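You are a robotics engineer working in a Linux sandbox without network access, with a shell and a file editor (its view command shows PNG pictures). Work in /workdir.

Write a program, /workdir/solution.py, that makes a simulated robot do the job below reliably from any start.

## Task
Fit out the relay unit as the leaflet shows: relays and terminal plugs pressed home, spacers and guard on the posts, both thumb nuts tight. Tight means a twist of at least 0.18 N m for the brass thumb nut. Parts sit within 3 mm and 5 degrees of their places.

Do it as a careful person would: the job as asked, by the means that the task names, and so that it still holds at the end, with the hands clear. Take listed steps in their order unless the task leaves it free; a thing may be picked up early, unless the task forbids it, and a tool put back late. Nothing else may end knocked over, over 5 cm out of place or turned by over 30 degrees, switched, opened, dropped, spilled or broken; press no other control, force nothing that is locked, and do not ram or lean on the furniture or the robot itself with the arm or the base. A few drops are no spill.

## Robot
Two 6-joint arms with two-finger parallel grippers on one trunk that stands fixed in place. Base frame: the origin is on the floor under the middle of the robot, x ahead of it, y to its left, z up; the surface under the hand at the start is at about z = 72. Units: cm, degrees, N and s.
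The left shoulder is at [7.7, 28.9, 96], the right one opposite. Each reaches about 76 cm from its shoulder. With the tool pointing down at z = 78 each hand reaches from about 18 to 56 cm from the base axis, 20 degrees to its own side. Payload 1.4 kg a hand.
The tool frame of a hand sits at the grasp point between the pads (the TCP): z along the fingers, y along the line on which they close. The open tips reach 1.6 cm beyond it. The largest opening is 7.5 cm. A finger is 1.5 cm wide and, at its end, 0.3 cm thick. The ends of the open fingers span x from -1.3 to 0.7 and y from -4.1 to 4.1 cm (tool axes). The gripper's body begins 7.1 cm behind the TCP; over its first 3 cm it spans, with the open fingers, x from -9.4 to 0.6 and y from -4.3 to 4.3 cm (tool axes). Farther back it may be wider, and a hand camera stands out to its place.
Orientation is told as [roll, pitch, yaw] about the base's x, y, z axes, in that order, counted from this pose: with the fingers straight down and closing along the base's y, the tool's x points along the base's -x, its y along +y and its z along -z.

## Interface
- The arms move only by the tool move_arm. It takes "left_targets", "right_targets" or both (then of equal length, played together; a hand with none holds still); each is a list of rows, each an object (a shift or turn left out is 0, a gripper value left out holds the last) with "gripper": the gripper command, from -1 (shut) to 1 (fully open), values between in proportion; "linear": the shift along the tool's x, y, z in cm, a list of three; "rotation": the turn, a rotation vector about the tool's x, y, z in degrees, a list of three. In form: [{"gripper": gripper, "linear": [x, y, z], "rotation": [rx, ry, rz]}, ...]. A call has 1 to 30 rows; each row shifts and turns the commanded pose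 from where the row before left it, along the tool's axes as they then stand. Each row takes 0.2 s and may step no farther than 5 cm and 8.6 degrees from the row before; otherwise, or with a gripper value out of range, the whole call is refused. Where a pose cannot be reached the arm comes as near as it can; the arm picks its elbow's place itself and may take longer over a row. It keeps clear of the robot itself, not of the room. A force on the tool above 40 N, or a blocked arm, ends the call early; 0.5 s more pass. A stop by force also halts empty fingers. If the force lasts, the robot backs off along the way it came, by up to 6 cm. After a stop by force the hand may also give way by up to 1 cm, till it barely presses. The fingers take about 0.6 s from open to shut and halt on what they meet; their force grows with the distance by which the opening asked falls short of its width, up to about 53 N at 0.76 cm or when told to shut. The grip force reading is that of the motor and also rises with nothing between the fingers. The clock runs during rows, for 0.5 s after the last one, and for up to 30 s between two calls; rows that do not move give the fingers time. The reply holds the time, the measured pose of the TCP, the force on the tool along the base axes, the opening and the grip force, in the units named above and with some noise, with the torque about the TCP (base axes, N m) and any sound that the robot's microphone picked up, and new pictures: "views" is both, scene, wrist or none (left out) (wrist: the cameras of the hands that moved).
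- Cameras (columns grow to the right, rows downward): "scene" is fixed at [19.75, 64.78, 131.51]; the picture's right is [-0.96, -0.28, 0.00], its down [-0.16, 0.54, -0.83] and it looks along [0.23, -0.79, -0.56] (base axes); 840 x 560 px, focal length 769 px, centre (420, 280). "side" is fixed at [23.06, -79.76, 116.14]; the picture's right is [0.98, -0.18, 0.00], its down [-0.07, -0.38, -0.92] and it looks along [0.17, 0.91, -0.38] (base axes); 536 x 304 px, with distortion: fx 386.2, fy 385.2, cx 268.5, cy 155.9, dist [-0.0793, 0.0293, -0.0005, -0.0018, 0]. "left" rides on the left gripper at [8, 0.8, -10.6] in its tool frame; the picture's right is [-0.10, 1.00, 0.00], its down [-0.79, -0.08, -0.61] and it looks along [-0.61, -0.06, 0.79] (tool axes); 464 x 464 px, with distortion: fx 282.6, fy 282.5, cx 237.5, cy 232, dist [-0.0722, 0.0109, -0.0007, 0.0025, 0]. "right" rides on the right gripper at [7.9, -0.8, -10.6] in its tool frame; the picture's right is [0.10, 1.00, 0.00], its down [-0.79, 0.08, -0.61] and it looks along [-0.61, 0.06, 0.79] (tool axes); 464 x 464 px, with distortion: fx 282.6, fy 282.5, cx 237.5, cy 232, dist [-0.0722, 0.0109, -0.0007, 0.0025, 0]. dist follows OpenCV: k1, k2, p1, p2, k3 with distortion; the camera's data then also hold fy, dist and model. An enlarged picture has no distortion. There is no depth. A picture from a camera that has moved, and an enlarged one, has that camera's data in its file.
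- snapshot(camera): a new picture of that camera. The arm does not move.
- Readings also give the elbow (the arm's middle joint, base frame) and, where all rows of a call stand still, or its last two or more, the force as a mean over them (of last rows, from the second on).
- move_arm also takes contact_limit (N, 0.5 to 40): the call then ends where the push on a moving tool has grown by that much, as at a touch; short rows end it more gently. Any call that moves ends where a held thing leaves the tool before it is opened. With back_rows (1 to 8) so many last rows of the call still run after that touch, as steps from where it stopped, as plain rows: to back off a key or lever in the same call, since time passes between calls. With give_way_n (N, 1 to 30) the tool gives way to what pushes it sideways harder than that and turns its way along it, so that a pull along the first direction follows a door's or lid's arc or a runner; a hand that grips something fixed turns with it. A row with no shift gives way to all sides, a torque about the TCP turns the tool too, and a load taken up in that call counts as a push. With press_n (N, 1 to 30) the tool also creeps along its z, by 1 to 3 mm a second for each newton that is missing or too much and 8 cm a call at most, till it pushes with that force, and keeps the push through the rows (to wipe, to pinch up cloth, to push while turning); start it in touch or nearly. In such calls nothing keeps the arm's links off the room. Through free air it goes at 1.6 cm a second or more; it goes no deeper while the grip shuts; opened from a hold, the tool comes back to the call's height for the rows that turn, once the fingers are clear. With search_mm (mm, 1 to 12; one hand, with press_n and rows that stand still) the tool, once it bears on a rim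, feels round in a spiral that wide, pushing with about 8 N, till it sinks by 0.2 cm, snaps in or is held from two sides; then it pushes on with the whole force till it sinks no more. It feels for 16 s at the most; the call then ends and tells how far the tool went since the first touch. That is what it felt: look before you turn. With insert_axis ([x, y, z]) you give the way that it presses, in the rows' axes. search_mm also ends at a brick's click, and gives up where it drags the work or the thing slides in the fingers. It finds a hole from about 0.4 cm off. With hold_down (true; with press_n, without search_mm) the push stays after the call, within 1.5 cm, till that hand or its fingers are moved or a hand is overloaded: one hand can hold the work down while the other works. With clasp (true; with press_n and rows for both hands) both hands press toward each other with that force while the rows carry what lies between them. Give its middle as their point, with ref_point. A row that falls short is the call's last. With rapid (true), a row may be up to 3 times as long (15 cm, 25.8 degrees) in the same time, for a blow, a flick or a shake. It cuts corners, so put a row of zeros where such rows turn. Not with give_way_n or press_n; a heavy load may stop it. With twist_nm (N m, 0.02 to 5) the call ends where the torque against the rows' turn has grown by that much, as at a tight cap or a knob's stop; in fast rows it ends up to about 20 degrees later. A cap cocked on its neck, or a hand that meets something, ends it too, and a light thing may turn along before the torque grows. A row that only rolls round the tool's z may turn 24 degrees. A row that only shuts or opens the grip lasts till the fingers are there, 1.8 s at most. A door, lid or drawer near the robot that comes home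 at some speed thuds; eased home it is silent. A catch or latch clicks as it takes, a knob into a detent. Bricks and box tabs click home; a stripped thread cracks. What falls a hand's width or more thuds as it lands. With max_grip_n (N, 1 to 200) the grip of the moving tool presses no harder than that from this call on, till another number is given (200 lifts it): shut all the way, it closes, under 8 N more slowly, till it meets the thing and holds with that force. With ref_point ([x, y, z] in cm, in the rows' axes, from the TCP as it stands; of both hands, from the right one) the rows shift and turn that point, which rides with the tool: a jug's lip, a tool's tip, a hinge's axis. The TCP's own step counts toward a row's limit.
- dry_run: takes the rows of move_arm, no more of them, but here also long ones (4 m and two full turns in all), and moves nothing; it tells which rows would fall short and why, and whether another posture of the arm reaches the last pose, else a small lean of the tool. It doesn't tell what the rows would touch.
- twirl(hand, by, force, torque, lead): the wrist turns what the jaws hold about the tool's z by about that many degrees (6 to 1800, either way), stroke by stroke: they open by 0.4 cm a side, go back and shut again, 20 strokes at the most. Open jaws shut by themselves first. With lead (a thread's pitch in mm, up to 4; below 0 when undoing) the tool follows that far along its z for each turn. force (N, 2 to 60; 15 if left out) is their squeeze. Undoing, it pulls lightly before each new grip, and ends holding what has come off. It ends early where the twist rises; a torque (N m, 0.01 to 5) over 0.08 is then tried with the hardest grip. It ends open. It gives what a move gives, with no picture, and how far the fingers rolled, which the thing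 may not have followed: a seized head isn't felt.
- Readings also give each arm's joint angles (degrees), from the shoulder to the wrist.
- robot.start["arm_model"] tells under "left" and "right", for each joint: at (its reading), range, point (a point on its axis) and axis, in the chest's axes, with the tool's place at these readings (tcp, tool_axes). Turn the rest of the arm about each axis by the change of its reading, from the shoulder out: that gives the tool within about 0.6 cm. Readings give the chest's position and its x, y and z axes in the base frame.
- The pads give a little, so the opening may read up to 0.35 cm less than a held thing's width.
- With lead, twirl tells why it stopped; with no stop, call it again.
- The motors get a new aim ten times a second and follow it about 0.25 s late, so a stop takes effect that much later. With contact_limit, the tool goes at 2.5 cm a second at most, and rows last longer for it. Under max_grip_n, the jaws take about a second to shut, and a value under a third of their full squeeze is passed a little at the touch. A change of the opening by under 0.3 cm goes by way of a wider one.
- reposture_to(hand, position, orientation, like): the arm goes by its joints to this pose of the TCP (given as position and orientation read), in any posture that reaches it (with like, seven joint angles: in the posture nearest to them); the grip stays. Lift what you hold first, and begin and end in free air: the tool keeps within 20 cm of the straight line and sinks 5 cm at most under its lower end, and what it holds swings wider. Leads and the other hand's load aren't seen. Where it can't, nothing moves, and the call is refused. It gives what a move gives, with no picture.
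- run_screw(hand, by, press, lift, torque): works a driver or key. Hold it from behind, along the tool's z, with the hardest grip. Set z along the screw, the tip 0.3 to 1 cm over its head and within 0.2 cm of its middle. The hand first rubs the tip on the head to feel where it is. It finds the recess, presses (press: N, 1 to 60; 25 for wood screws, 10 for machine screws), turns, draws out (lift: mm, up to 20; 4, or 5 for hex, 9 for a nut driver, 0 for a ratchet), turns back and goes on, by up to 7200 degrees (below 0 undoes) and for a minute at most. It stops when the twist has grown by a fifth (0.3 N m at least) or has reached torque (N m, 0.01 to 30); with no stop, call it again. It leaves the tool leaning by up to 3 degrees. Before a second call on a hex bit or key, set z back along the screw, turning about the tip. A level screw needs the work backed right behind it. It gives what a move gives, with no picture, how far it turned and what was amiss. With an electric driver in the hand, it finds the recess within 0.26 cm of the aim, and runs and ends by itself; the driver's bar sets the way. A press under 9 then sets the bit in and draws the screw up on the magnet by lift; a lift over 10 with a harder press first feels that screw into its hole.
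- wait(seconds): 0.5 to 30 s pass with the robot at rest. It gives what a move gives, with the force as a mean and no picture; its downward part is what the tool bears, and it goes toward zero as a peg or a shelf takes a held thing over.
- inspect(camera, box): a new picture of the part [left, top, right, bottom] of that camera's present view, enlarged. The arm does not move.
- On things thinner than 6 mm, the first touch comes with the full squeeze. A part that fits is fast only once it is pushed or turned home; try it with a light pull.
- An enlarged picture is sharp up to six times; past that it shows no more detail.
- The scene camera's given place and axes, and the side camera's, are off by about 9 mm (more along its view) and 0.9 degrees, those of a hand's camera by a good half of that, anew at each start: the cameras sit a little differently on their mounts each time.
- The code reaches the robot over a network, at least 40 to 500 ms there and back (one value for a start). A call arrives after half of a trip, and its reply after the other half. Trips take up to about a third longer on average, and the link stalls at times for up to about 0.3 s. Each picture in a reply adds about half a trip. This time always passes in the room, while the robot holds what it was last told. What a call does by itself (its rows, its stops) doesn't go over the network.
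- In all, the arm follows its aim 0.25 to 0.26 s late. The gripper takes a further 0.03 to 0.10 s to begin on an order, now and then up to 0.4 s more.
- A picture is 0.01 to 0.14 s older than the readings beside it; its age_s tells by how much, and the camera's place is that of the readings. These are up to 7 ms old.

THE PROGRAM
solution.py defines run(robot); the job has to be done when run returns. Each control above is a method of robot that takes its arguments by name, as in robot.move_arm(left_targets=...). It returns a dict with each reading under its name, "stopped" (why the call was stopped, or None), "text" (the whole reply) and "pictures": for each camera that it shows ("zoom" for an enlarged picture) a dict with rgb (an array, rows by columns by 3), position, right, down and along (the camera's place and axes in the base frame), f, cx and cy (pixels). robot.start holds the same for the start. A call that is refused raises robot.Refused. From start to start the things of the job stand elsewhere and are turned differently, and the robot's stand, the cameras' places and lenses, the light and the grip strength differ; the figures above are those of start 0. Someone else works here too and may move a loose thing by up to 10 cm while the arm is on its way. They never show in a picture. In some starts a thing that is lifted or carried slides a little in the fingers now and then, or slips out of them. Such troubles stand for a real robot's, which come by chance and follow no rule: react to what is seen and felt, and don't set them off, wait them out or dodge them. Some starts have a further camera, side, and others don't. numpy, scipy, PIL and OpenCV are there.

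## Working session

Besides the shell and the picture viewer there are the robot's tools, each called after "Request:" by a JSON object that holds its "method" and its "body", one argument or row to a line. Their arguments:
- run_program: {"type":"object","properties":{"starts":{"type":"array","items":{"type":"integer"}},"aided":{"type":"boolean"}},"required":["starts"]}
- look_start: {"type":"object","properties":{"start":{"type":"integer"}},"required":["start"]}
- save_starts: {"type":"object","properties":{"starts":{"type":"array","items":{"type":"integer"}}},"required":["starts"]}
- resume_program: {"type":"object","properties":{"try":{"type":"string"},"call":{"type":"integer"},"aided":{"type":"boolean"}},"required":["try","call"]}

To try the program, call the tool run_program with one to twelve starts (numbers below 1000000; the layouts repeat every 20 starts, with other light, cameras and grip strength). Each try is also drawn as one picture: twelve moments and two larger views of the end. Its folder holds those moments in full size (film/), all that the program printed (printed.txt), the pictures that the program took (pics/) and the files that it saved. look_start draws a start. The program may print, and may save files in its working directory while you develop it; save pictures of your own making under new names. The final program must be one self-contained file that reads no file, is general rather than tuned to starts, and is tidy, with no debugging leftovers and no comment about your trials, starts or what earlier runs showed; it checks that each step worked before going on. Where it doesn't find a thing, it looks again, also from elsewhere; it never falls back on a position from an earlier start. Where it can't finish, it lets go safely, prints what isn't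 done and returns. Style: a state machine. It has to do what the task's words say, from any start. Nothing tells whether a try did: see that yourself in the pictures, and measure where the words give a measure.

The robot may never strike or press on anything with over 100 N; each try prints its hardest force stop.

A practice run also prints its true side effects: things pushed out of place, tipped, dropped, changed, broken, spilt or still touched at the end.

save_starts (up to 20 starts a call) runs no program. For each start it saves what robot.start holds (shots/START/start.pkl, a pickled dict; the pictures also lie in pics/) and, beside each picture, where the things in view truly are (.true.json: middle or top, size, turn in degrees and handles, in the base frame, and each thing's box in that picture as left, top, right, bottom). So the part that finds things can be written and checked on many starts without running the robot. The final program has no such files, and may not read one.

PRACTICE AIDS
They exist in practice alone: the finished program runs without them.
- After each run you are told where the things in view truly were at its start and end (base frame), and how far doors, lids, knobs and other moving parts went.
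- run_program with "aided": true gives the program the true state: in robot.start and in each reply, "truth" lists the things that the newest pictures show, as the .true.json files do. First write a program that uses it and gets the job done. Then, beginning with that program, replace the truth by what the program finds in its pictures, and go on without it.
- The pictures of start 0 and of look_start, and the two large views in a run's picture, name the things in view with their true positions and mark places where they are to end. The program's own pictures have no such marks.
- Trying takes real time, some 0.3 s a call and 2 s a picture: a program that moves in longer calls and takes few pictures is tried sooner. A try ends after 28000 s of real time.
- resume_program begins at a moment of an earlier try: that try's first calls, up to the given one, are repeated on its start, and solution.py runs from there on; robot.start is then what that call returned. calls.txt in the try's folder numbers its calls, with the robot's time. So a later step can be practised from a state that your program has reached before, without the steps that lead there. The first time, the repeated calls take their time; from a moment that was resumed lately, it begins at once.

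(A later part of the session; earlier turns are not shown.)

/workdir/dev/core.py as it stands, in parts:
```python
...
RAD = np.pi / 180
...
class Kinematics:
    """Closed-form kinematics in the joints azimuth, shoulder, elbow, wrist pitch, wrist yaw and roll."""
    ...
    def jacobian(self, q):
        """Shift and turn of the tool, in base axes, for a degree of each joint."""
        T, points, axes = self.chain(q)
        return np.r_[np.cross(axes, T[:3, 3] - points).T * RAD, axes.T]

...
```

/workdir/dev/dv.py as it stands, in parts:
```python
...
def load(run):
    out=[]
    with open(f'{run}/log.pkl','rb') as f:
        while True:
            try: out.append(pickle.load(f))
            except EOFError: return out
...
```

View /workdir/view/a.png

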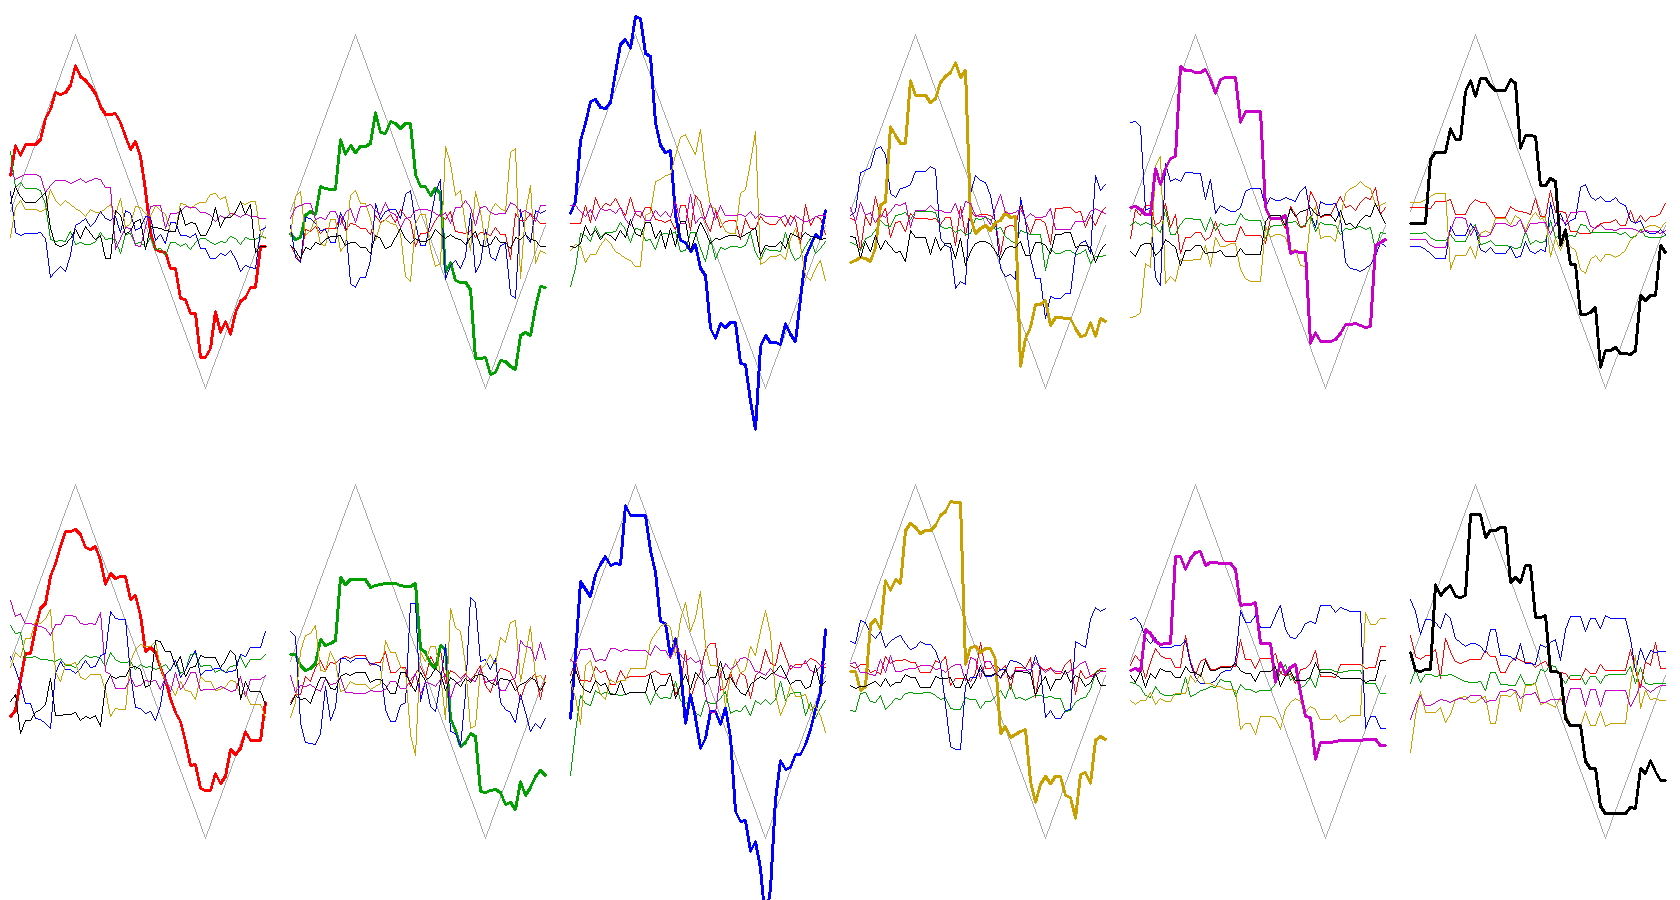

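```bash
cd /workdir/dev; cat > t18.py <<'E'
from dv import *
k=Kinematics(pickle.load(open('../shots/2/start.pkl','rb')),'right')
D=pickle.load(open('../runs/012_start2/joint.pkl','rb'));q0=D[1][1]
def tau(x):
    J=k.jacobian(x[2]);return -(J[:3].T@np.array(x[6])/RAD/100+J[3:].T@np.array(x[7]))
for x in [x for x in D if x[0]=='j1'][22:50]+[x for x in D if x[0]=='j3'][:30]:
    print(x[0],'cmd',x[1]-q0,'q',x[2]-q0,np.array(x[5])[[0,1,3,4,5,6]],'tau',tau(x),'dp',x[4][:3,3]-x[3][:3,3])
E=np.array([x[1]-x[2] for x in D[2:]]);T=np.array([tau(x) for x in D[2:]])
for j in range(6): print(j,np.polyfit(E[:,j],T[:,j],1),np.corrcoef(E[:,j],T[:,j])[0,1].round(2),T[:,j].std().round(3),np.percentile(T[:,j],[2,98]))
E
python3 t18.py
```

```text
j1 cmd [0.00 0.40 0.00 0.00 0.00 0.00] q [0.04 0.53 -0.18 0.05 -0.08 0.01] [31.10 31.90 87.50 42.60 100.20 29.50] tau [0.10 -0.56 0.73 0.36 0.04 -0.00] dp [0.08 0.06 0.18]
j1 cmd [0.00 0.32 0.00 0.00 0.00 0.00] q [0.04 0.52 -0.16 0.03 -0.08 0.01] [31.10 31.90 87.50 42.60 100.20 29.50] tau [0.28 0.00 0.23 0.19 0.11 0.03] dp [0.09 0.06 0.23]
j1 cmd [0.00 0.24 0.00 0.00 0.00 0.00] q [-0.07 0.52 0.42 -0.35 -0.03 -0.05] [31.00 31.90 88.00 42.20 100.20 29.50] tau [0.11 1.14 -2.36 -1.52 0.01 0.11] dp [-0.00 -0.08 0.02]
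j1 cmd [0.00 0.16 0.00 0.00 0.00 0.00] q [0.01 0.54 0.42 -0.47 0.01 -0.10] [31.10 31.90 88.10 42.10 100.20 29.50] tau [-0.17 -0.00 0.32 0.28 -0.08 -0.05] dp [0.02 0.02 0.10]
j1 cmd [0.00 0.08 0.00 0.00 0.00 0.00] q [0.05 0.15 -0.15 0.14 -0.11 0.02] [31.10 32.30 87.50 42.70 100.30 29.50] tau [-0.23 -1.08 2.57 1.77 -0.10 -0.14] dp [0.03 0.02 0.12]
j1 cmd [0.00 0.00 0.00 0.00 0.00 0.00] q [-0.02 0.13 -0.04 0.08 -0.04 -0.03] [31.10 32.30 87.50 42.70 100.20 29.50] tau [-0.22 -0.16 0.30 0.20 -0.09 -0.04] dp [0.02 -0.02 0.11]
j1 cmd [0.00 -0.08 0.00 0.00 0.00 0.00] q [0.11 0.07 -0.18 0.17 -0.05 -0.01] [31.20 32.30 87.50 42.70 100.20 29.60] tau [0.03 -0.17 0.08 -0.01 -0.03 -0.02] dp [0.01 0.09 0.19]
j1 cmd [0.00 -0.16 0.00 0.00 0.00 0.00] q [0.06 0.04 -0.21 0.17 -0.07 0.04] [31.20 32.30 87.50 42.70 100.20 29.50] tau [-0.04 -0.25 0.08 -0.07 0.00 0.02] dp [0.05 0.06 0.24]
j1 cmd [0.00 -0.24 0.00 0.00 0.00 0.00] q [0.15 0.17 -0.05 0.00 -0.03 0.01] [31.30 32.30 87.60 42.70 100.20 29.60] tau [-0.11 -0.61 1.74 1.24 0.00 -0.04] dp [0.02 0.14 0.33]
j1 cmd [0.00 -0.32 0.00 0.00 0.00 0.00] q [-0.05 0.15 0.18 -0.26 0.00 -0.09] [31.10 32.30 87.80 42.30 100.20 29.50] tau [-0.00 -0.71 2.23 1.63 -0.01 -0.13] dp [0.09 0.01 0.27]
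j1 cmd [0.00 -0.40 0.00 0.00 0.00 0.00] q [0.03 -0.26 -0.33 0.39 -0.14 -0.01] [31.10 32.70 87.30 43.00 100.30 29.50] tau [-0.26 -0.50 1.87 1.43 -0.14 -0.17] dp [0.04 0.00 0.24]
j1 cmd [0.00 -0.48 0.00 0.00 0.00 0.00] q [0.01 -0.33 -0.34 0.28 -0.05 -0.04] [31.10 32.80 87.30 42.90 100.20 29.50] tau [0.23 -0.56 0.34 0.00 0.10 0.03] dp [0.09 0.04 0.26]
j1 cmd [0.00 -0.56 0.00 0.00 0.00 0.00] q [-0.02 -0.42 -0.42 0.26 -0.04 -0.07] [31.10 32.80 87.30 42.80 100.20 29.50] tau [-0.01 -0.37 0.36 0.13 0.01 0.01] dp [0.14 0.05 0.29]
j1 cmd [0.00 -0.64 0.00 0.00 0.00 0.00] q [0.01 -0.40 -0.11 0.06 0.00 -0.02] [31.10 32.80 87.60 42.60 100.20 29.50] tau [-0.11 -0.22 0.37 0.21 -0.03 -0.08] dp [0.06 0.04 0.23]
j1 cmd [0.00 -0.72 0.00 0.00 0.00 0.00] q [-0.03 -0.34 0.46 -0.32 -0.02 -0.04] [31.10 32.80 88.00 42.40 100.20 29.50] tau [0.04 0.50 -1.44 -1.10 0.00 0.08] dp [-0.03 -0.06 0.08]
j1 cmd [0.00 -0.80 0.00 0.00 0.00 0.00] q [0.01 -0.36 0.43 -0.30 -0.04 -0.00] [31.10 32.80 88.10 42.30 100.20 29.50] tau [0.23 -0.30 0.56 0.33 0.11 0.01] dp [-0.03 -0.02 0.13]
j1 cmd [0.00 -0.88 0.00 0.00 0.00 0.00] q [0.05 -0.68 0.08 0.03 0.04 0.00] [31.20 33.10 87.80 42.60 100.20 29.60] tau [0.56 0.90 -2.72 -1.99 0.29 0.32] dp [-0.05 0.03 0.10]
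j1 cmd [0.00 -0.96 0.00 0.00 0.00 0.00] q [-0.06 -0.69 0.09 0.06 -0.04 -0.01] [31.10 33.20 87.70 42.70 100.20 29.50] tau [0.09 -0.06 -0.27 -0.27 0.01 -0.01] dp [0.00 -0.07 0.15]
j1 cmd [0.00 -0.88 0.00 0.00 0.00 0.00] q [-0.10 -0.68 0.03 0.12 -0.03 -0.04] [31.00 33.10 87.60 42.80 100.20 29.50] tau [0.11 0.26 -0.70 -0.50 0.06 0.07] dp [0.01 -0.10 0.12]
j1 cmd [0.00 -0.80 0.00 0.00 0.00 0.00] q [-0.02 -0.67 0.09 0.06 -0.03 -0.06] [31.10 33.20 87.60 42.80 100.20 29.50] tau [0.17 0.21 -0.50 -0.37 0.06 0.04] dp [-0.04 -0.05 0.04]
j1 cmd [0.00 -0.72 0.00 0.00 0.00 0.00] q [0.04 -0.69 -0.16 0.22 -0.09 -0.02] [31.10 33.10 87.50 42.80 100.20 29.50] tau [-0.59 -0.41 1.08 0.77 -0.26 -0.14] dp [-0.00 0.00 0.09]
j1 cmd [0.00 -0.64 0.00 0.00 0.00 0.00] q [0.03 -0.76 -0.20 0.19 -0.09 -0.02] [31.10 33.10 87.50 42.80 100.20 29.50] tau [0.01 0.21 -0.18 -0.05 0.02 0.05] dp [0.01 0.00 -0.00]
j1 cmd [0.00 -0.56 0.00 0.00 0.00 0.00] q [0.01 -0.75 -0.22 0.31 -0.03 -0.03] [31.10 33.10 87.50 42.90 100.20 29.50] tau [0.01 0.17 -0.40 -0.27 0.02 0.03] dp [-0.03 -0.02 -0.05]
j1 cmd [0.00 -0.48 0.00 0.00 0.00 0.00] q [-0.05 -0.79 -0.28 0.32 -0.02 -0.09] [31.10 33.10 87.50 42.90 100.20 29.50] tau [0.55 0.43 -0.57 -0.29 0.15 0.03] dp [-0.00 -0.06 -0.11]
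j1 cmd [0.00 -0.40 0.00 0.00 0.00 0.00] q [-0.15 -0.62 -0.12 -0.04 0.20 -0.06] [31.00 33.10 87.40 42.60 100.00 29.50] tau [-0.16 0.65 -0.37 0.00 -0.05 -0.04] dp [0.06 -0.03 -0.11]
j1 cmd [0.00 -0.32 0.00 0.00 0.00 0.00] q [-0.06 -0.71 -0.22 0.12 0.17 -0.04] [31.10 33.10 87.40 42.70 100.00 29.50] tau [-0.15 0.34 -0.40 -0.18 -0.06 0.01] dp [0.00 0.01 -0.19]
j1 cmd [0.00 -0.24 0.00 0.00 0.00 0.00] q [-0.03 -0.66 -0.33 0.28 0.16 -0.01] [31.10 33.10 87.30 42.90 100.00 29.50] tau [-0.11 0.44 -0.48 -0.21 -0.09 0.00] dp [-0.02 0.02 -0.16]
j1 cmd [0.00 -0.16 0.00 0.00 0.00 0.00] q [0.01 -0.60 -0.29 -0.01 0.09 -0.03] [31.10 33.00 87.40 42.50 100.10 29.50] tau [-0.14 -0.31 0.77 0.53 -0.06 -0.06] dp [0.06 0.07 -0.18]
j3 cmd [0.00 0.00 0.00 0.08 0.00 0.00] q [0.05 -0.21 0.20 0.02 0.07 -0.06] [31.20 32.60 87.90 42.60 100.10 29.50] tau [-0.12 0.13 -0.42 -0.30 -0.02 0.04] dp [-0.13 -0.01 -0.25]
j3 cmd [0.00 0.00 0.00 0.16 0.00 0.00] q [0.04 -0.22 0.19 0.02 0.07 -0.08] [31.20 32.60 87.90 42.60 100.10 29.50] tau [-0.17 0.21 -0.45 -0.28 -0.05 0.01] dp [-0.09 -0.01 -0.24]
j3 cmd [0.00 0.00 0.00 0.24 0.00 0.00] q [0.06 -0.11 0.32 -0.09 0.01 -0.07] [31.20 32.60 87.90 42.60 100.10 29.50] tau [-0.18 0.07 0.34 0.35 -0.07 -0.04] dp [-0.07 0.01 -0.22]
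j3 cmd [0.00 0.00 0.00 0.32 0.00 0.00] q [0.06 -0.10 0.31 -0.07 0.01 -0.07] [31.20 32.60 87.90 42.60 100.10 29.50] tau [0.07 0.17 0.22 0.30 0.03 -0.02] dp [-0.04 0.03 -0.20]
j3 cmd [0.00 0.00 0.00 0.40 0.00 0.00] q [0.02 -0.16 0.24 0.30 0.00 -0.05] [31.10 32.60 87.90 42.90 100.10 29.50] tau [0.04 -0.03 0.25 0.21 0.03 -0.06] dp [-0.11 -0.05 -0.23]
j3 cmd [0.00 0.00 0.00 0.48 0.00 0.00] q [0.03 -0.16 0.21 0.33 -0.00 -0.04] [31.10 32.60 87.90 42.90 100.10 29.50] tau [0.09 -0.16 0.34 0.22 0.03 -0.02] dp [-0.08 -0.03 -0.21]
j3 cmd [0.00 0.00 0.00 0.56 0.00 0.00] q [0.01 -0.12 0.26 0.27 0.09 -0.07] [31.10 32.50 87.90 42.90 100.10 29.50] tau [0.23 0.03 0.32 0.32 0.11 -0.01] dp [-0.05 0.00 -0.20]
j3 cmd [0.00 0.00 0.00 0.64 0.00 0.00] q [0.11 -0.21 0.16 0.56 0.02 -0.02] [31.20 32.60 87.90 43.10 100.20 29.60] tau [-0.17 0.30 -0.47 -0.27 -0.09 0.04] dp [-0.12 0.03 -0.22]
j3 cmd [0.00 0.00 0.00 0.72 0.00 0.00] q [0.07 -0.17 0.20 0.50 0.11 -0.07] [31.20 32.60 87.90 43.10 100.10 29.50] tau [0.12 0.24 -0.25 -0.07 0.05 0.03] dp [-0.08 0.05 -0.21]
j3 cmd [0.00 0.00 0.00 0.80 0.00 0.00] q [0.08 -0.14 0.22 0.56 0.02 -0.05] [31.20 32.50 87.90 43.20 100.10 29.50] tau [0.22 0.50 -0.12 0.16 0.10 0.04] dp [-0.07 0.03 -0.19]
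j3 cmd [0.00 0.00 0.00 0.88 0.00 0.00] q [0.08 -0.15 0.23 0.54 0.02 -0.05] [31.20 32.60 87.90 43.20 100.10 29.50] tau [-0.28 0.38 -0.20 0.03 -0.12 -0.06] dp [-0.04 0.05 -0.20]
j3 cmd [0.00 0.00 0.00 0.96 0.00 0.00] q [0.09 -0.11 0.19 0.85 0.03 0.00] [31.20 32.60 87.80 43.50 100.10 29.50] tau [-0.15 0.52 -0.49 -0.15 -0.10 -0.01] dp [-0.10 0.03 -0.16]
j3 cmd [0.00 0.00 0.00 1.04 0.00 0.00] q [0.07 -0.10 0.15 0.89 0.04 -0.02] [31.20 32.50 87.80 43.50 100.10 29.50] tau [-0.30 -0.01 0.50 0.46 -0.12 -0.03] dp [-0.06 0.04 -0.14]
j3 cmd [0.00 0.00 0.00 1.12 0.00 0.00] q [0.07 -0.11 0.16 0.87 0.04 -0.02] [31.20 32.50 87.80 43.50 100.10 29.50] tau [0.26 0.07 0.35 0.39 0.07 -0.05] dp [-0.03 0.05 -0.15]
j3 cmd [0.00 0.00 0.00 1.04 0.00 0.00] q [0.01 -0.11 0.19 0.83 0.05 -0.08] [31.10 32.60 87.80 43.50 100.10 29.50] tau [-0.30 -0.01 0.08 0.06 -0.14 -0.06] dp [-0.04 -0.00 -0.16]
j3 cmd [0.00 0.00 0.00 0.96 0.00 0.00] q [0.01 -0.10 0.18 0.85 0.05 -0.08] [31.10 32.50 87.80 43.50 100.10 29.50] tau [-0.22 -0.20 0.23 0.11 -0.08 -0.01] dp [-0.07 -0.02 -0.15]
j3 cmd [0.00 0.00 0.00 0.88 0.00 0.00] q [0.01 -0.10 0.18 0.85 0.05 -0.08] [31.10 32.50 87.80 43.50 100.10 29.50] tau [-0.26 0.36 0.00 0.20 -0.12 -0.06] dp [-0.10 -0.04 -0.16]
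j3 cmd [0.00 0.00 0.00 0.80 0.00 0.00] q [0.08 -0.12 0.15 0.88 0.03 -0.01] [31.20 32.60 87.80 43.50 100.10 29.50] tau [-0.24 0.77 -0.57 -0.12 -0.11 0.00] dp [-0.15 -0.01 -0.16]
j3 cmd [0.00 0.00 0.00 0.72 0.00 0.00] q [0.07 -0.15 0.06 0.94 0.04 -0.02] [31.20 32.60 87.70 43.50 100.10 29.50] tau [0.67 0.66 -0.65 -0.25 0.23 0.04] dp [-0.16 -0.02 -0.15]
j3 cmd [0.00 0.00 0.00 0.64 0.00 0.00] q [0.11 -0.13 -0.17 0.96 0.02 -0.02] [31.20 32.60 87.50 43.50 100.10 29.50] tau [0.56 0.55 -0.97 -0.60 0.21 0.10] dp [-0.10 0.04 -0.03]
j3 cmd [0.00 0.00 0.00 0.56 0.00 0.00] q [-0.06 -0.20 -0.42 1.02 0.04 -0.02] [31.10 32.60 87.30 43.60 100.10 29.50] tau [-0.65 -0.12 0.38 0.27 -0.25 -0.08] dp [0.02 -0.03 0.03]
j3 cmd [0.00 0.00 0.00 0.48 0.00 0.00] q [-0.02 -0.21 -0.44 1.01 0.06 -0.07] [31.10 32.60 87.30 43.60 100.10 29.50] tau [-0.31 -0.09 -0.36 -0.39 -0.10 0.01] dp [-0.02 -0.02 0.03]
j3 cmd [0.00 0.00 0.00 0.40 0.00 0.00] q [-0.02 -0.21 -0.44 1.01 0.06 -0.07] [31.10 32.60 87.30 43.60 100.10 29.50] tau [0.04 0.31 -0.45 -0.26 0.01 -0.00] dp [-0.05 -0.03 0.02]
j3 cmd [0.00 0.00 0.00 0.32 0.00 0.00] q [-0.02 -0.13 -0.06 0.06 -0.03 0.00] [31.10 32.60 87.50 42.70 100.20 29.50] tau [-0.51 -0.08 0.20 0.13 -0.17 -0.06] dp [0.12 0.04 -0.05]
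j3 cmd [0.00 0.00 0.00 0.24 0.00 0.00] q [-0.04 -0.15 -0.02 0.16 0.10 -0.08] [31.10 32.60 87.70 42.70 100.20 29.50] tau [-0.17 -0.34 0.48 0.26 -0.09 -0.03] dp [0.02 0.00 -0.10]
j3 cmd [0.00 0.00 0.00 0.16 0.00 0.00] q [0.01 -0.14 -0.01 0.17 0.09 -0.03] [31.20 32.60 87.70 42.70 100.20 29.50] tau [0.10 0.14 0.02 0.08 0.07 0.02] dp [-0.03 0.01 -0.10]
j3 cmd [0.00 0.00 0.00 0.08 0.00 0.00] q [0.19 -0.20 0.03 0.13 -0.02 0.06] [31.30 32.60 87.70 42.70 100.20 29.60] tau [0.09 0.01 -0.84 -0.77 0.02 0.10] dp [-0.13 0.09 -0.17]
j3 cmd [0.00 0.00 0.00 0.00 0.00 0.00] q [0.04 -0.16 -0.01 0.16 0.08 -0.01] [31.10 32.60 87.70 42.70 100.20 29.50] tau [-0.19 -0.03 0.02 -0.00 -0.05 -0.02] dp [-0.10 -0.00 -0.12]
j3 cmd [0.00 0.00 0.00 -0.08 0.00 0.00] q [0.04 -0.16 -0.01 0.16 0.08 -0.01] [31.10 32.60 87.70 42.70 100.20 29.50] tau [0.26 -0.16 0.33 0.22 0.08 -0.04] dp [-0.13 -0.02 -0.12]
j3 cmd [0.00 0.00 0.00 -0.16 0.00 0.00] q [0.07 -0.13 0.00 0.09 0.02 0.01] [31.20 32.60 87.60 42.80 100.20 29.50] tau [0.50 0.25 -0.53 -0.32 0.20 0.06] dp [-0.14 -0.01 -0.11]
0 [-0.02 0.02] -0.01 0.252 [-0.51 0.55]
1 [0.80 0.06] 0.38 0.465 [-0.83 1.15]
2 [0.38 -0.08] 0.12 0.925 [-2.36 2.05]
3 [0.15 -0.04] 0.06 0.651 [-1.64 1.65]
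4 [0.06 0.00] 0.09 0.098 [-0.20 0.19]
5 [0.07 0.00] 0.13 0.075 [-0.15 0.19]
```

```bash
cd /workdir; f(){ grep -E "====|pick fit|closed|^error|^down|^seen|^press" $1 | sed -E 's/\| (left|right) joints allow[^]]*\]//; s/the commanded pose is now the measured one//; s/w [0-9.]+ \| None//; s/0.29999999999999993/0.3/' | cut -c1-250; }; f runs/011_start0/out.txt | sed -n '/orange/,$p'; f runs/011_start2/out.txt
```

```text
==== orange plug right width 2.05 tool at seat [0.00 -10.00 0.00]
pick fit [-0.03 -0.44 -0.20 -0.23 -0.80 0.14] sup 0.77 match 0.57 pic 62
closed 1.98 2.05 31.7
error [-0.19 0.10 -0.08 0.16 0.25 -0.08]
error [0.10 0.06 0.11 0.49 -0.14 0.09]
error [-0.17 0.06 -0.39 0.05 0.37 0.13]
down 0.67 [-0.05 -0.07 0.62 -0.15 0.07 -0.10] F [2.50 1.40 1.00]  
down 0.37 [-0.10 -0.06 0.57 -0.05 -0.03 0.02] F [-2.10 -3.30 1.40]  
down 0 [0.07 0.06 0.36 0.15 -0.23 0.07] F [4.40 4.80 3.00]  
down -0.3 [0.04 0.05 0.22 0.15 -0.13 0.06] F [-5.10 -4.60 4.50]  
down -0.7 [0.08 0.11 0.15 0.34 -0.32 0.01] F [6.20 6.80 7.80]  
seen [0.15 0.04 0.26 0.11 -0.40 0.01]
press [0.05 0.02 -0.08 0.51 -0.90 0.30] F [-3.40 -2.30 -0.70] w 1.98 | stopped in row 5 (right hand): it sank and bears again, or is held from two sides;   the right tool went since the first touch: [0.01, -0.02, -0.43] heard: snap stopped in row 5 (
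seen [0.15 0.03 -0.14 0.52 -1.01 0.44]
==== green plug right width 2.925 tool at seat [0.00 -20.00 0.00]
pick fit [0.08 0.03 0.21 -0.06 1.21 0.72] sup 0.36 match 0.27 pic 78
closed 2.86 2.925 31.3
error [0.05 0.11 0.27 0.05 0.45 -0.21]
error [0.09 0.12 0.25 0.17 0.23 0.04]
error [0.13 0.14 0.25 0.13 -0.26 -0.13]
down 0.67 [0.16 0.16 1.17 0.41 -0.55 -0.10] F [-4.10 -2.80 15.70]  
down 0.37 [0.17 0.19 1.14 0.24 -0.46 0.22] F [-5.30 -2.90 17.70]  
down 0 [0.23 0.24 1.09 0.33 -0.65 0.27] F [-3.10 -0.50 20.10]  
down -0.3 [0.32 0.30 0.99 0.51 -0.75 0.35] F [-9.90 -3.00 24.80]  
down -0.7 [1.37 0.51 -0.08 0.84 -2.74 -0.42] F [-6.20 -3.80 24.30]  
seen [1.53 0.41 -0.25 0.95 -0.71 -0.47]
press [1.39 0.64 -0.03 0.57 -1.23 -2.51] F [-1.40 -0.70 11.70]   the right tool went since the first touch: [-0.03, 0.01, 0.0]
seen [1.12 0.55 0.08 0.17 1.20 -2.31]
==== blue plug right width 3.8 tool at seat [0.00 -10.00 0.00]
pick fit [-0.27 -0.25 -0.14 0.05 -0.36 -0.20] sup 0.69 match 0.48 pic 94
closed 3.77 3.8 26.0
error [-0.12 -0.08 -0.15 0.02 0.02 0.03]
error [0.00 0.01 0.03 0.12 0.16 -0.08]
down 0.67 [0.17 -0.06 0.73 0.02 -0.14 0.01] F [-6.10 -3.30 2.50]  
down 0.37 [0.03 0.12 0.63 0.12 -0.34 0.23] F [0.10 0.30 2.60]  
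down 0 [0.08 0.02 0.57 0.22 -0.24 0.05] F [-0.70 1.40 3.60]  
down -0.3 [0.05 0.07 0.45 0.11 -0.24 -0.17] F [-2.30 -1.60 6.40]  
down -0.7 [0.05 0.03 0.32 -0.08 -0.04 -0.11] F [-2.70 -1.80 10.30]  
seen [0.07 0.03 0.55 -0.02 -0.18 -0.02]
press [0.02 0.16 0.24 0.44 -0.57 -0.83] F [-0.60 0.30 0.10] w 3.77 | stopped in row 5 (right hand): it sank and bears again, or is held from two sides;   the right tool went since the first touch: [-0.01, -0.01, -0.49] heard: snap stopped in row 5 (r
seen [0.08 0.03 0.05 0.38 -0.55 -0.92]
==== relay right width 2.7 tool at seat [15.69 -15.69 89.00]
pick fit [-0.05 0.11 -0.21 0.33 -0.22 -0.20] sup 0.77 match 0.79 pic 14
closed 2.65 2.7 26.2
error [-0.04 0.25 0.34 0.63 -0.38 -0.20]
error [0.04 -0.09 -0.05 -0.66 0.38 -0.35]
error [-0.09 -0.03 -0.04 0.01 -0.07 -0.15]
down 0.6 [-0.02 -0.04 0.72 -0.19 -0.16 0.02] F [-0.70 -0.60 2.10]  
down 0.3 [-0.03 -0.04 0.56 -0.09 -0.16 -0.08] F [0.60 0.70 2.90]  
down 0 [-0.01 -0.10 0.42 -0.18 0.03 -0.21] F [-3.00 -1.00 4.90]  
down -0.3 [-0.05 -0.01 0.34 -0.18 0.12 -0.08] F [-2.80 -1.90 7.10]  
down -0.7 [-0.01 0.00 0.04 -0.09 -0.08 -0.25] F [-0.50 -1.30 10.10]  
seen [-0.01 0.00 0.23 -0.26 -0.17 -0.37]
press [-0.06 -0.05 0.17 -0.14 0.11 -0.48] F [0.00 0.30 -0.80] w 2.65 | stopped in row 5 (right hand): it sank and bears again, or is held from two sides;   the right tool went since the first touch: [-0.02, -0.03, -0.21] heard: snap stopped in row 5 
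seen [0.01 0.01 0.02 0.14 -0.26 -0.20]
==== relay left width 2.7 tool at seat [-15.69 -15.69 -89.00]
pick fit [-0.10 0.09 -0.32 -0.27 -0.47 -0.33] sup 0.67 match 0.80 pic 30
closed 2.65 2.7 26.6
error [0.01 0.01 0.04 2.23 -0.31 -0.05]
error [0.24 0.02 0.39 0.17 -0.50 0.02]
error [-0.02 -0.04 -0.15 0.14 0.17 0.10]
down 0.6 [-0.03 -0.01 0.80 -0.34 -0.04 0.06] F [10.90 -8.30 -0.10]  
down 0.3 [-0.10 -0.10 0.68 -0.13 -0.02 -0.34] F [-3.20 2.50 2.00]  
down 0 [-0.02 -0.03 0.58 0.05 0.17 -0.11] F [1.30 0.30 3.30]  
down -0.3 [-0.02 0.01 0.40 -0.05 0.07 -0.07] F [-5.50 6.40 6.70]  
down -0.7 [-0.02 -0.00 0.32 -0.14 -0.12 -0.10] F [-3.50 2.80 10.60]  
seen [-0.00 -0.02 0.46 -0.18 -0.27 -0.14]
press [-0.10 -0.13 0.13 -0.36 -0.27 -0.65] F [2.20 -0.70 -0.50] w 2.65 | stopped in row 5 (left hand): it sank and bears again, or is held from two sides;   the left tool went since the first touch: [0.0, 0.01, -0.49] heard: snap stopped in row 5 (le
seen [0.00 -0.02 -0.02 -0.25 -0.66 -0.36]
==== relay right width 2.1 tool at seat [0.00 -0.00 0.00]
pick fit [-0.22 0.18 -0.08 0.08 -0.05 -0.18] sup 0.72 match 0.74 pic 46
closed 2.01 2.1 26.1
error [-0.32 -0.05 -0.33 -0.05 0.75 0.44]
error [0.00 -0.00 -0.34 0.07 0.42 0.10]
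down 0.6 [-0.18 0.10 0.74 -0.05 0.32 0.10] F [-10.60 -7.40 -0.40]  
down 0.3 [-0.01 -0.04 0.71 0.05 0.22 -0.09] F [1.80 1.50 0.10]  
down 0 [-0.06 0.08 0.41 0.22 -0.09 0.12] F [-5.90 -3.00 3.00]  
down -0.3 [-0.04 -0.00 0.30 0.30 -0.30 0.13] F [-3.40 -2.80 5.20]  
down -0.7 [0.01 0.03 0.21 0.21 -0.19 0.13] F [7.30 4.40 6.60]  
seen [0.00 -0.00 0.34 0.28 -0.12 0.11]
press [-0.08 0.03 0.12 0.86 -0.47 0.24] F [-0.10 0.60 -0.20] w 2.01 | stopped in row 5 (right hand): it sank and bears again, or is held from two sides;   the right tool went since the first touch: [-0.02, -0.03, -0.35] heard: snap stopped in row 5 (
seen [-0.12 -0.01 0.10 0.81 0.18 0.26]
==== green plug left width 1.5 tool at seat [-15.69 -15.69 -89.00]
pick fit [-0.16 0.04 -0.17 -0.10 0.03 0.14] sup 1.00 match 0.87 pic 60
closed 1.46 1.5 26.7
error [0.12 -0.09 -0.46 -0.32 0.56 0.03]
error [-0.05 0.15 0.10 0.22 -0.57 0.12]
error [-0.01 -0.04 -0.03 0.22 -0.10 -0.29]
down 0.67 [-0.01 -0.04 0.70 0.30 0.08 -0.06] F [0.00 1.20 1.30]  
down 0.37 [0.06 0.05 0.56 -0.02 0.07 0.34] F [3.30 -1.20 4.00]  
down 0 [-0.04 -0.04 0.46 -0.10 -0.03 -0.03] F [1.60 -0.40 5.40]  
down -0.3 [-0.02 -0.03 0.42 -0.11 0.07 0.04] F [-5.70 5.30 7.40]  
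down -0.7 [-0.01 -0.03 0.25 -0.11 0.06 0.04] F [-3.50 2.70 10.40]  
seen [-0.02 -0.03 0.39 -0.04 -0.05 0.10]
press [-0.01 0.03 0.14 0.12 0.50 0.49] F [1.30 -2.10 -0.10] w 1.46 | stopped in row 5 (left hand): it sank and bears again, or is held from two sides;   the left tool went since the first touch: [0.0, 0.02, -0.41] heard: snap stopped in row 5 (left h
seen [-0.02 -0.02 -0.00 0.04 0.50 0.57]
==== blue plug right width 1.5 tool at seat [0.00 -0.00 90.00]
pick fit [0.40 0.06 -0.09 0.27 -0.30 -0.11] sup 0.84 match 0.88 pic 76
closed 1.43 1.5 28.0
error [-0.14 0.03 -0.05 0.19 -0.45 0.55]
error [-0.06 0.15 -0.21 -0.02 0.07 -0.08]
error [-0.03 -0.01 -0.00 0.13 0.32 -0.09]
down 0.67 [-0.14 0.02 0.75 -0.06 0.43 0.00] F [-0.50 -1.30 2.40]  
down 0.37 [-0.06 -0.05 0.73 0.02 0.13 -0.09] F [-0.60 0.40 3.70]  
down 0 [-0.04 -0.07 0.64 0.02 0.13 -0.09] F [-2.30 -0.40 6.00]  
down -0.3 [0.00 -0.05 0.61 -0.08 0.13 -0.08] F [-6.70 -2.90 11.10]  
down -0.7 [0.04 0.11 -0.21 -0.31 -0.26 0.23] F [-0.90 0.00 13.70]   heard: snap
seen [0.03 0.02 -0.03 -0.36 -0.42 0.20]
press [0.05 -0.06 -0.07 -1.41 -0.66 -0.37] F [-3.60 -1.20 10.50]   the right tool went since the first touch: [0.01, -0.01, -0.04]
seen [0.05 0.02 -0.05 0.63 -0.73 -0.35]
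```

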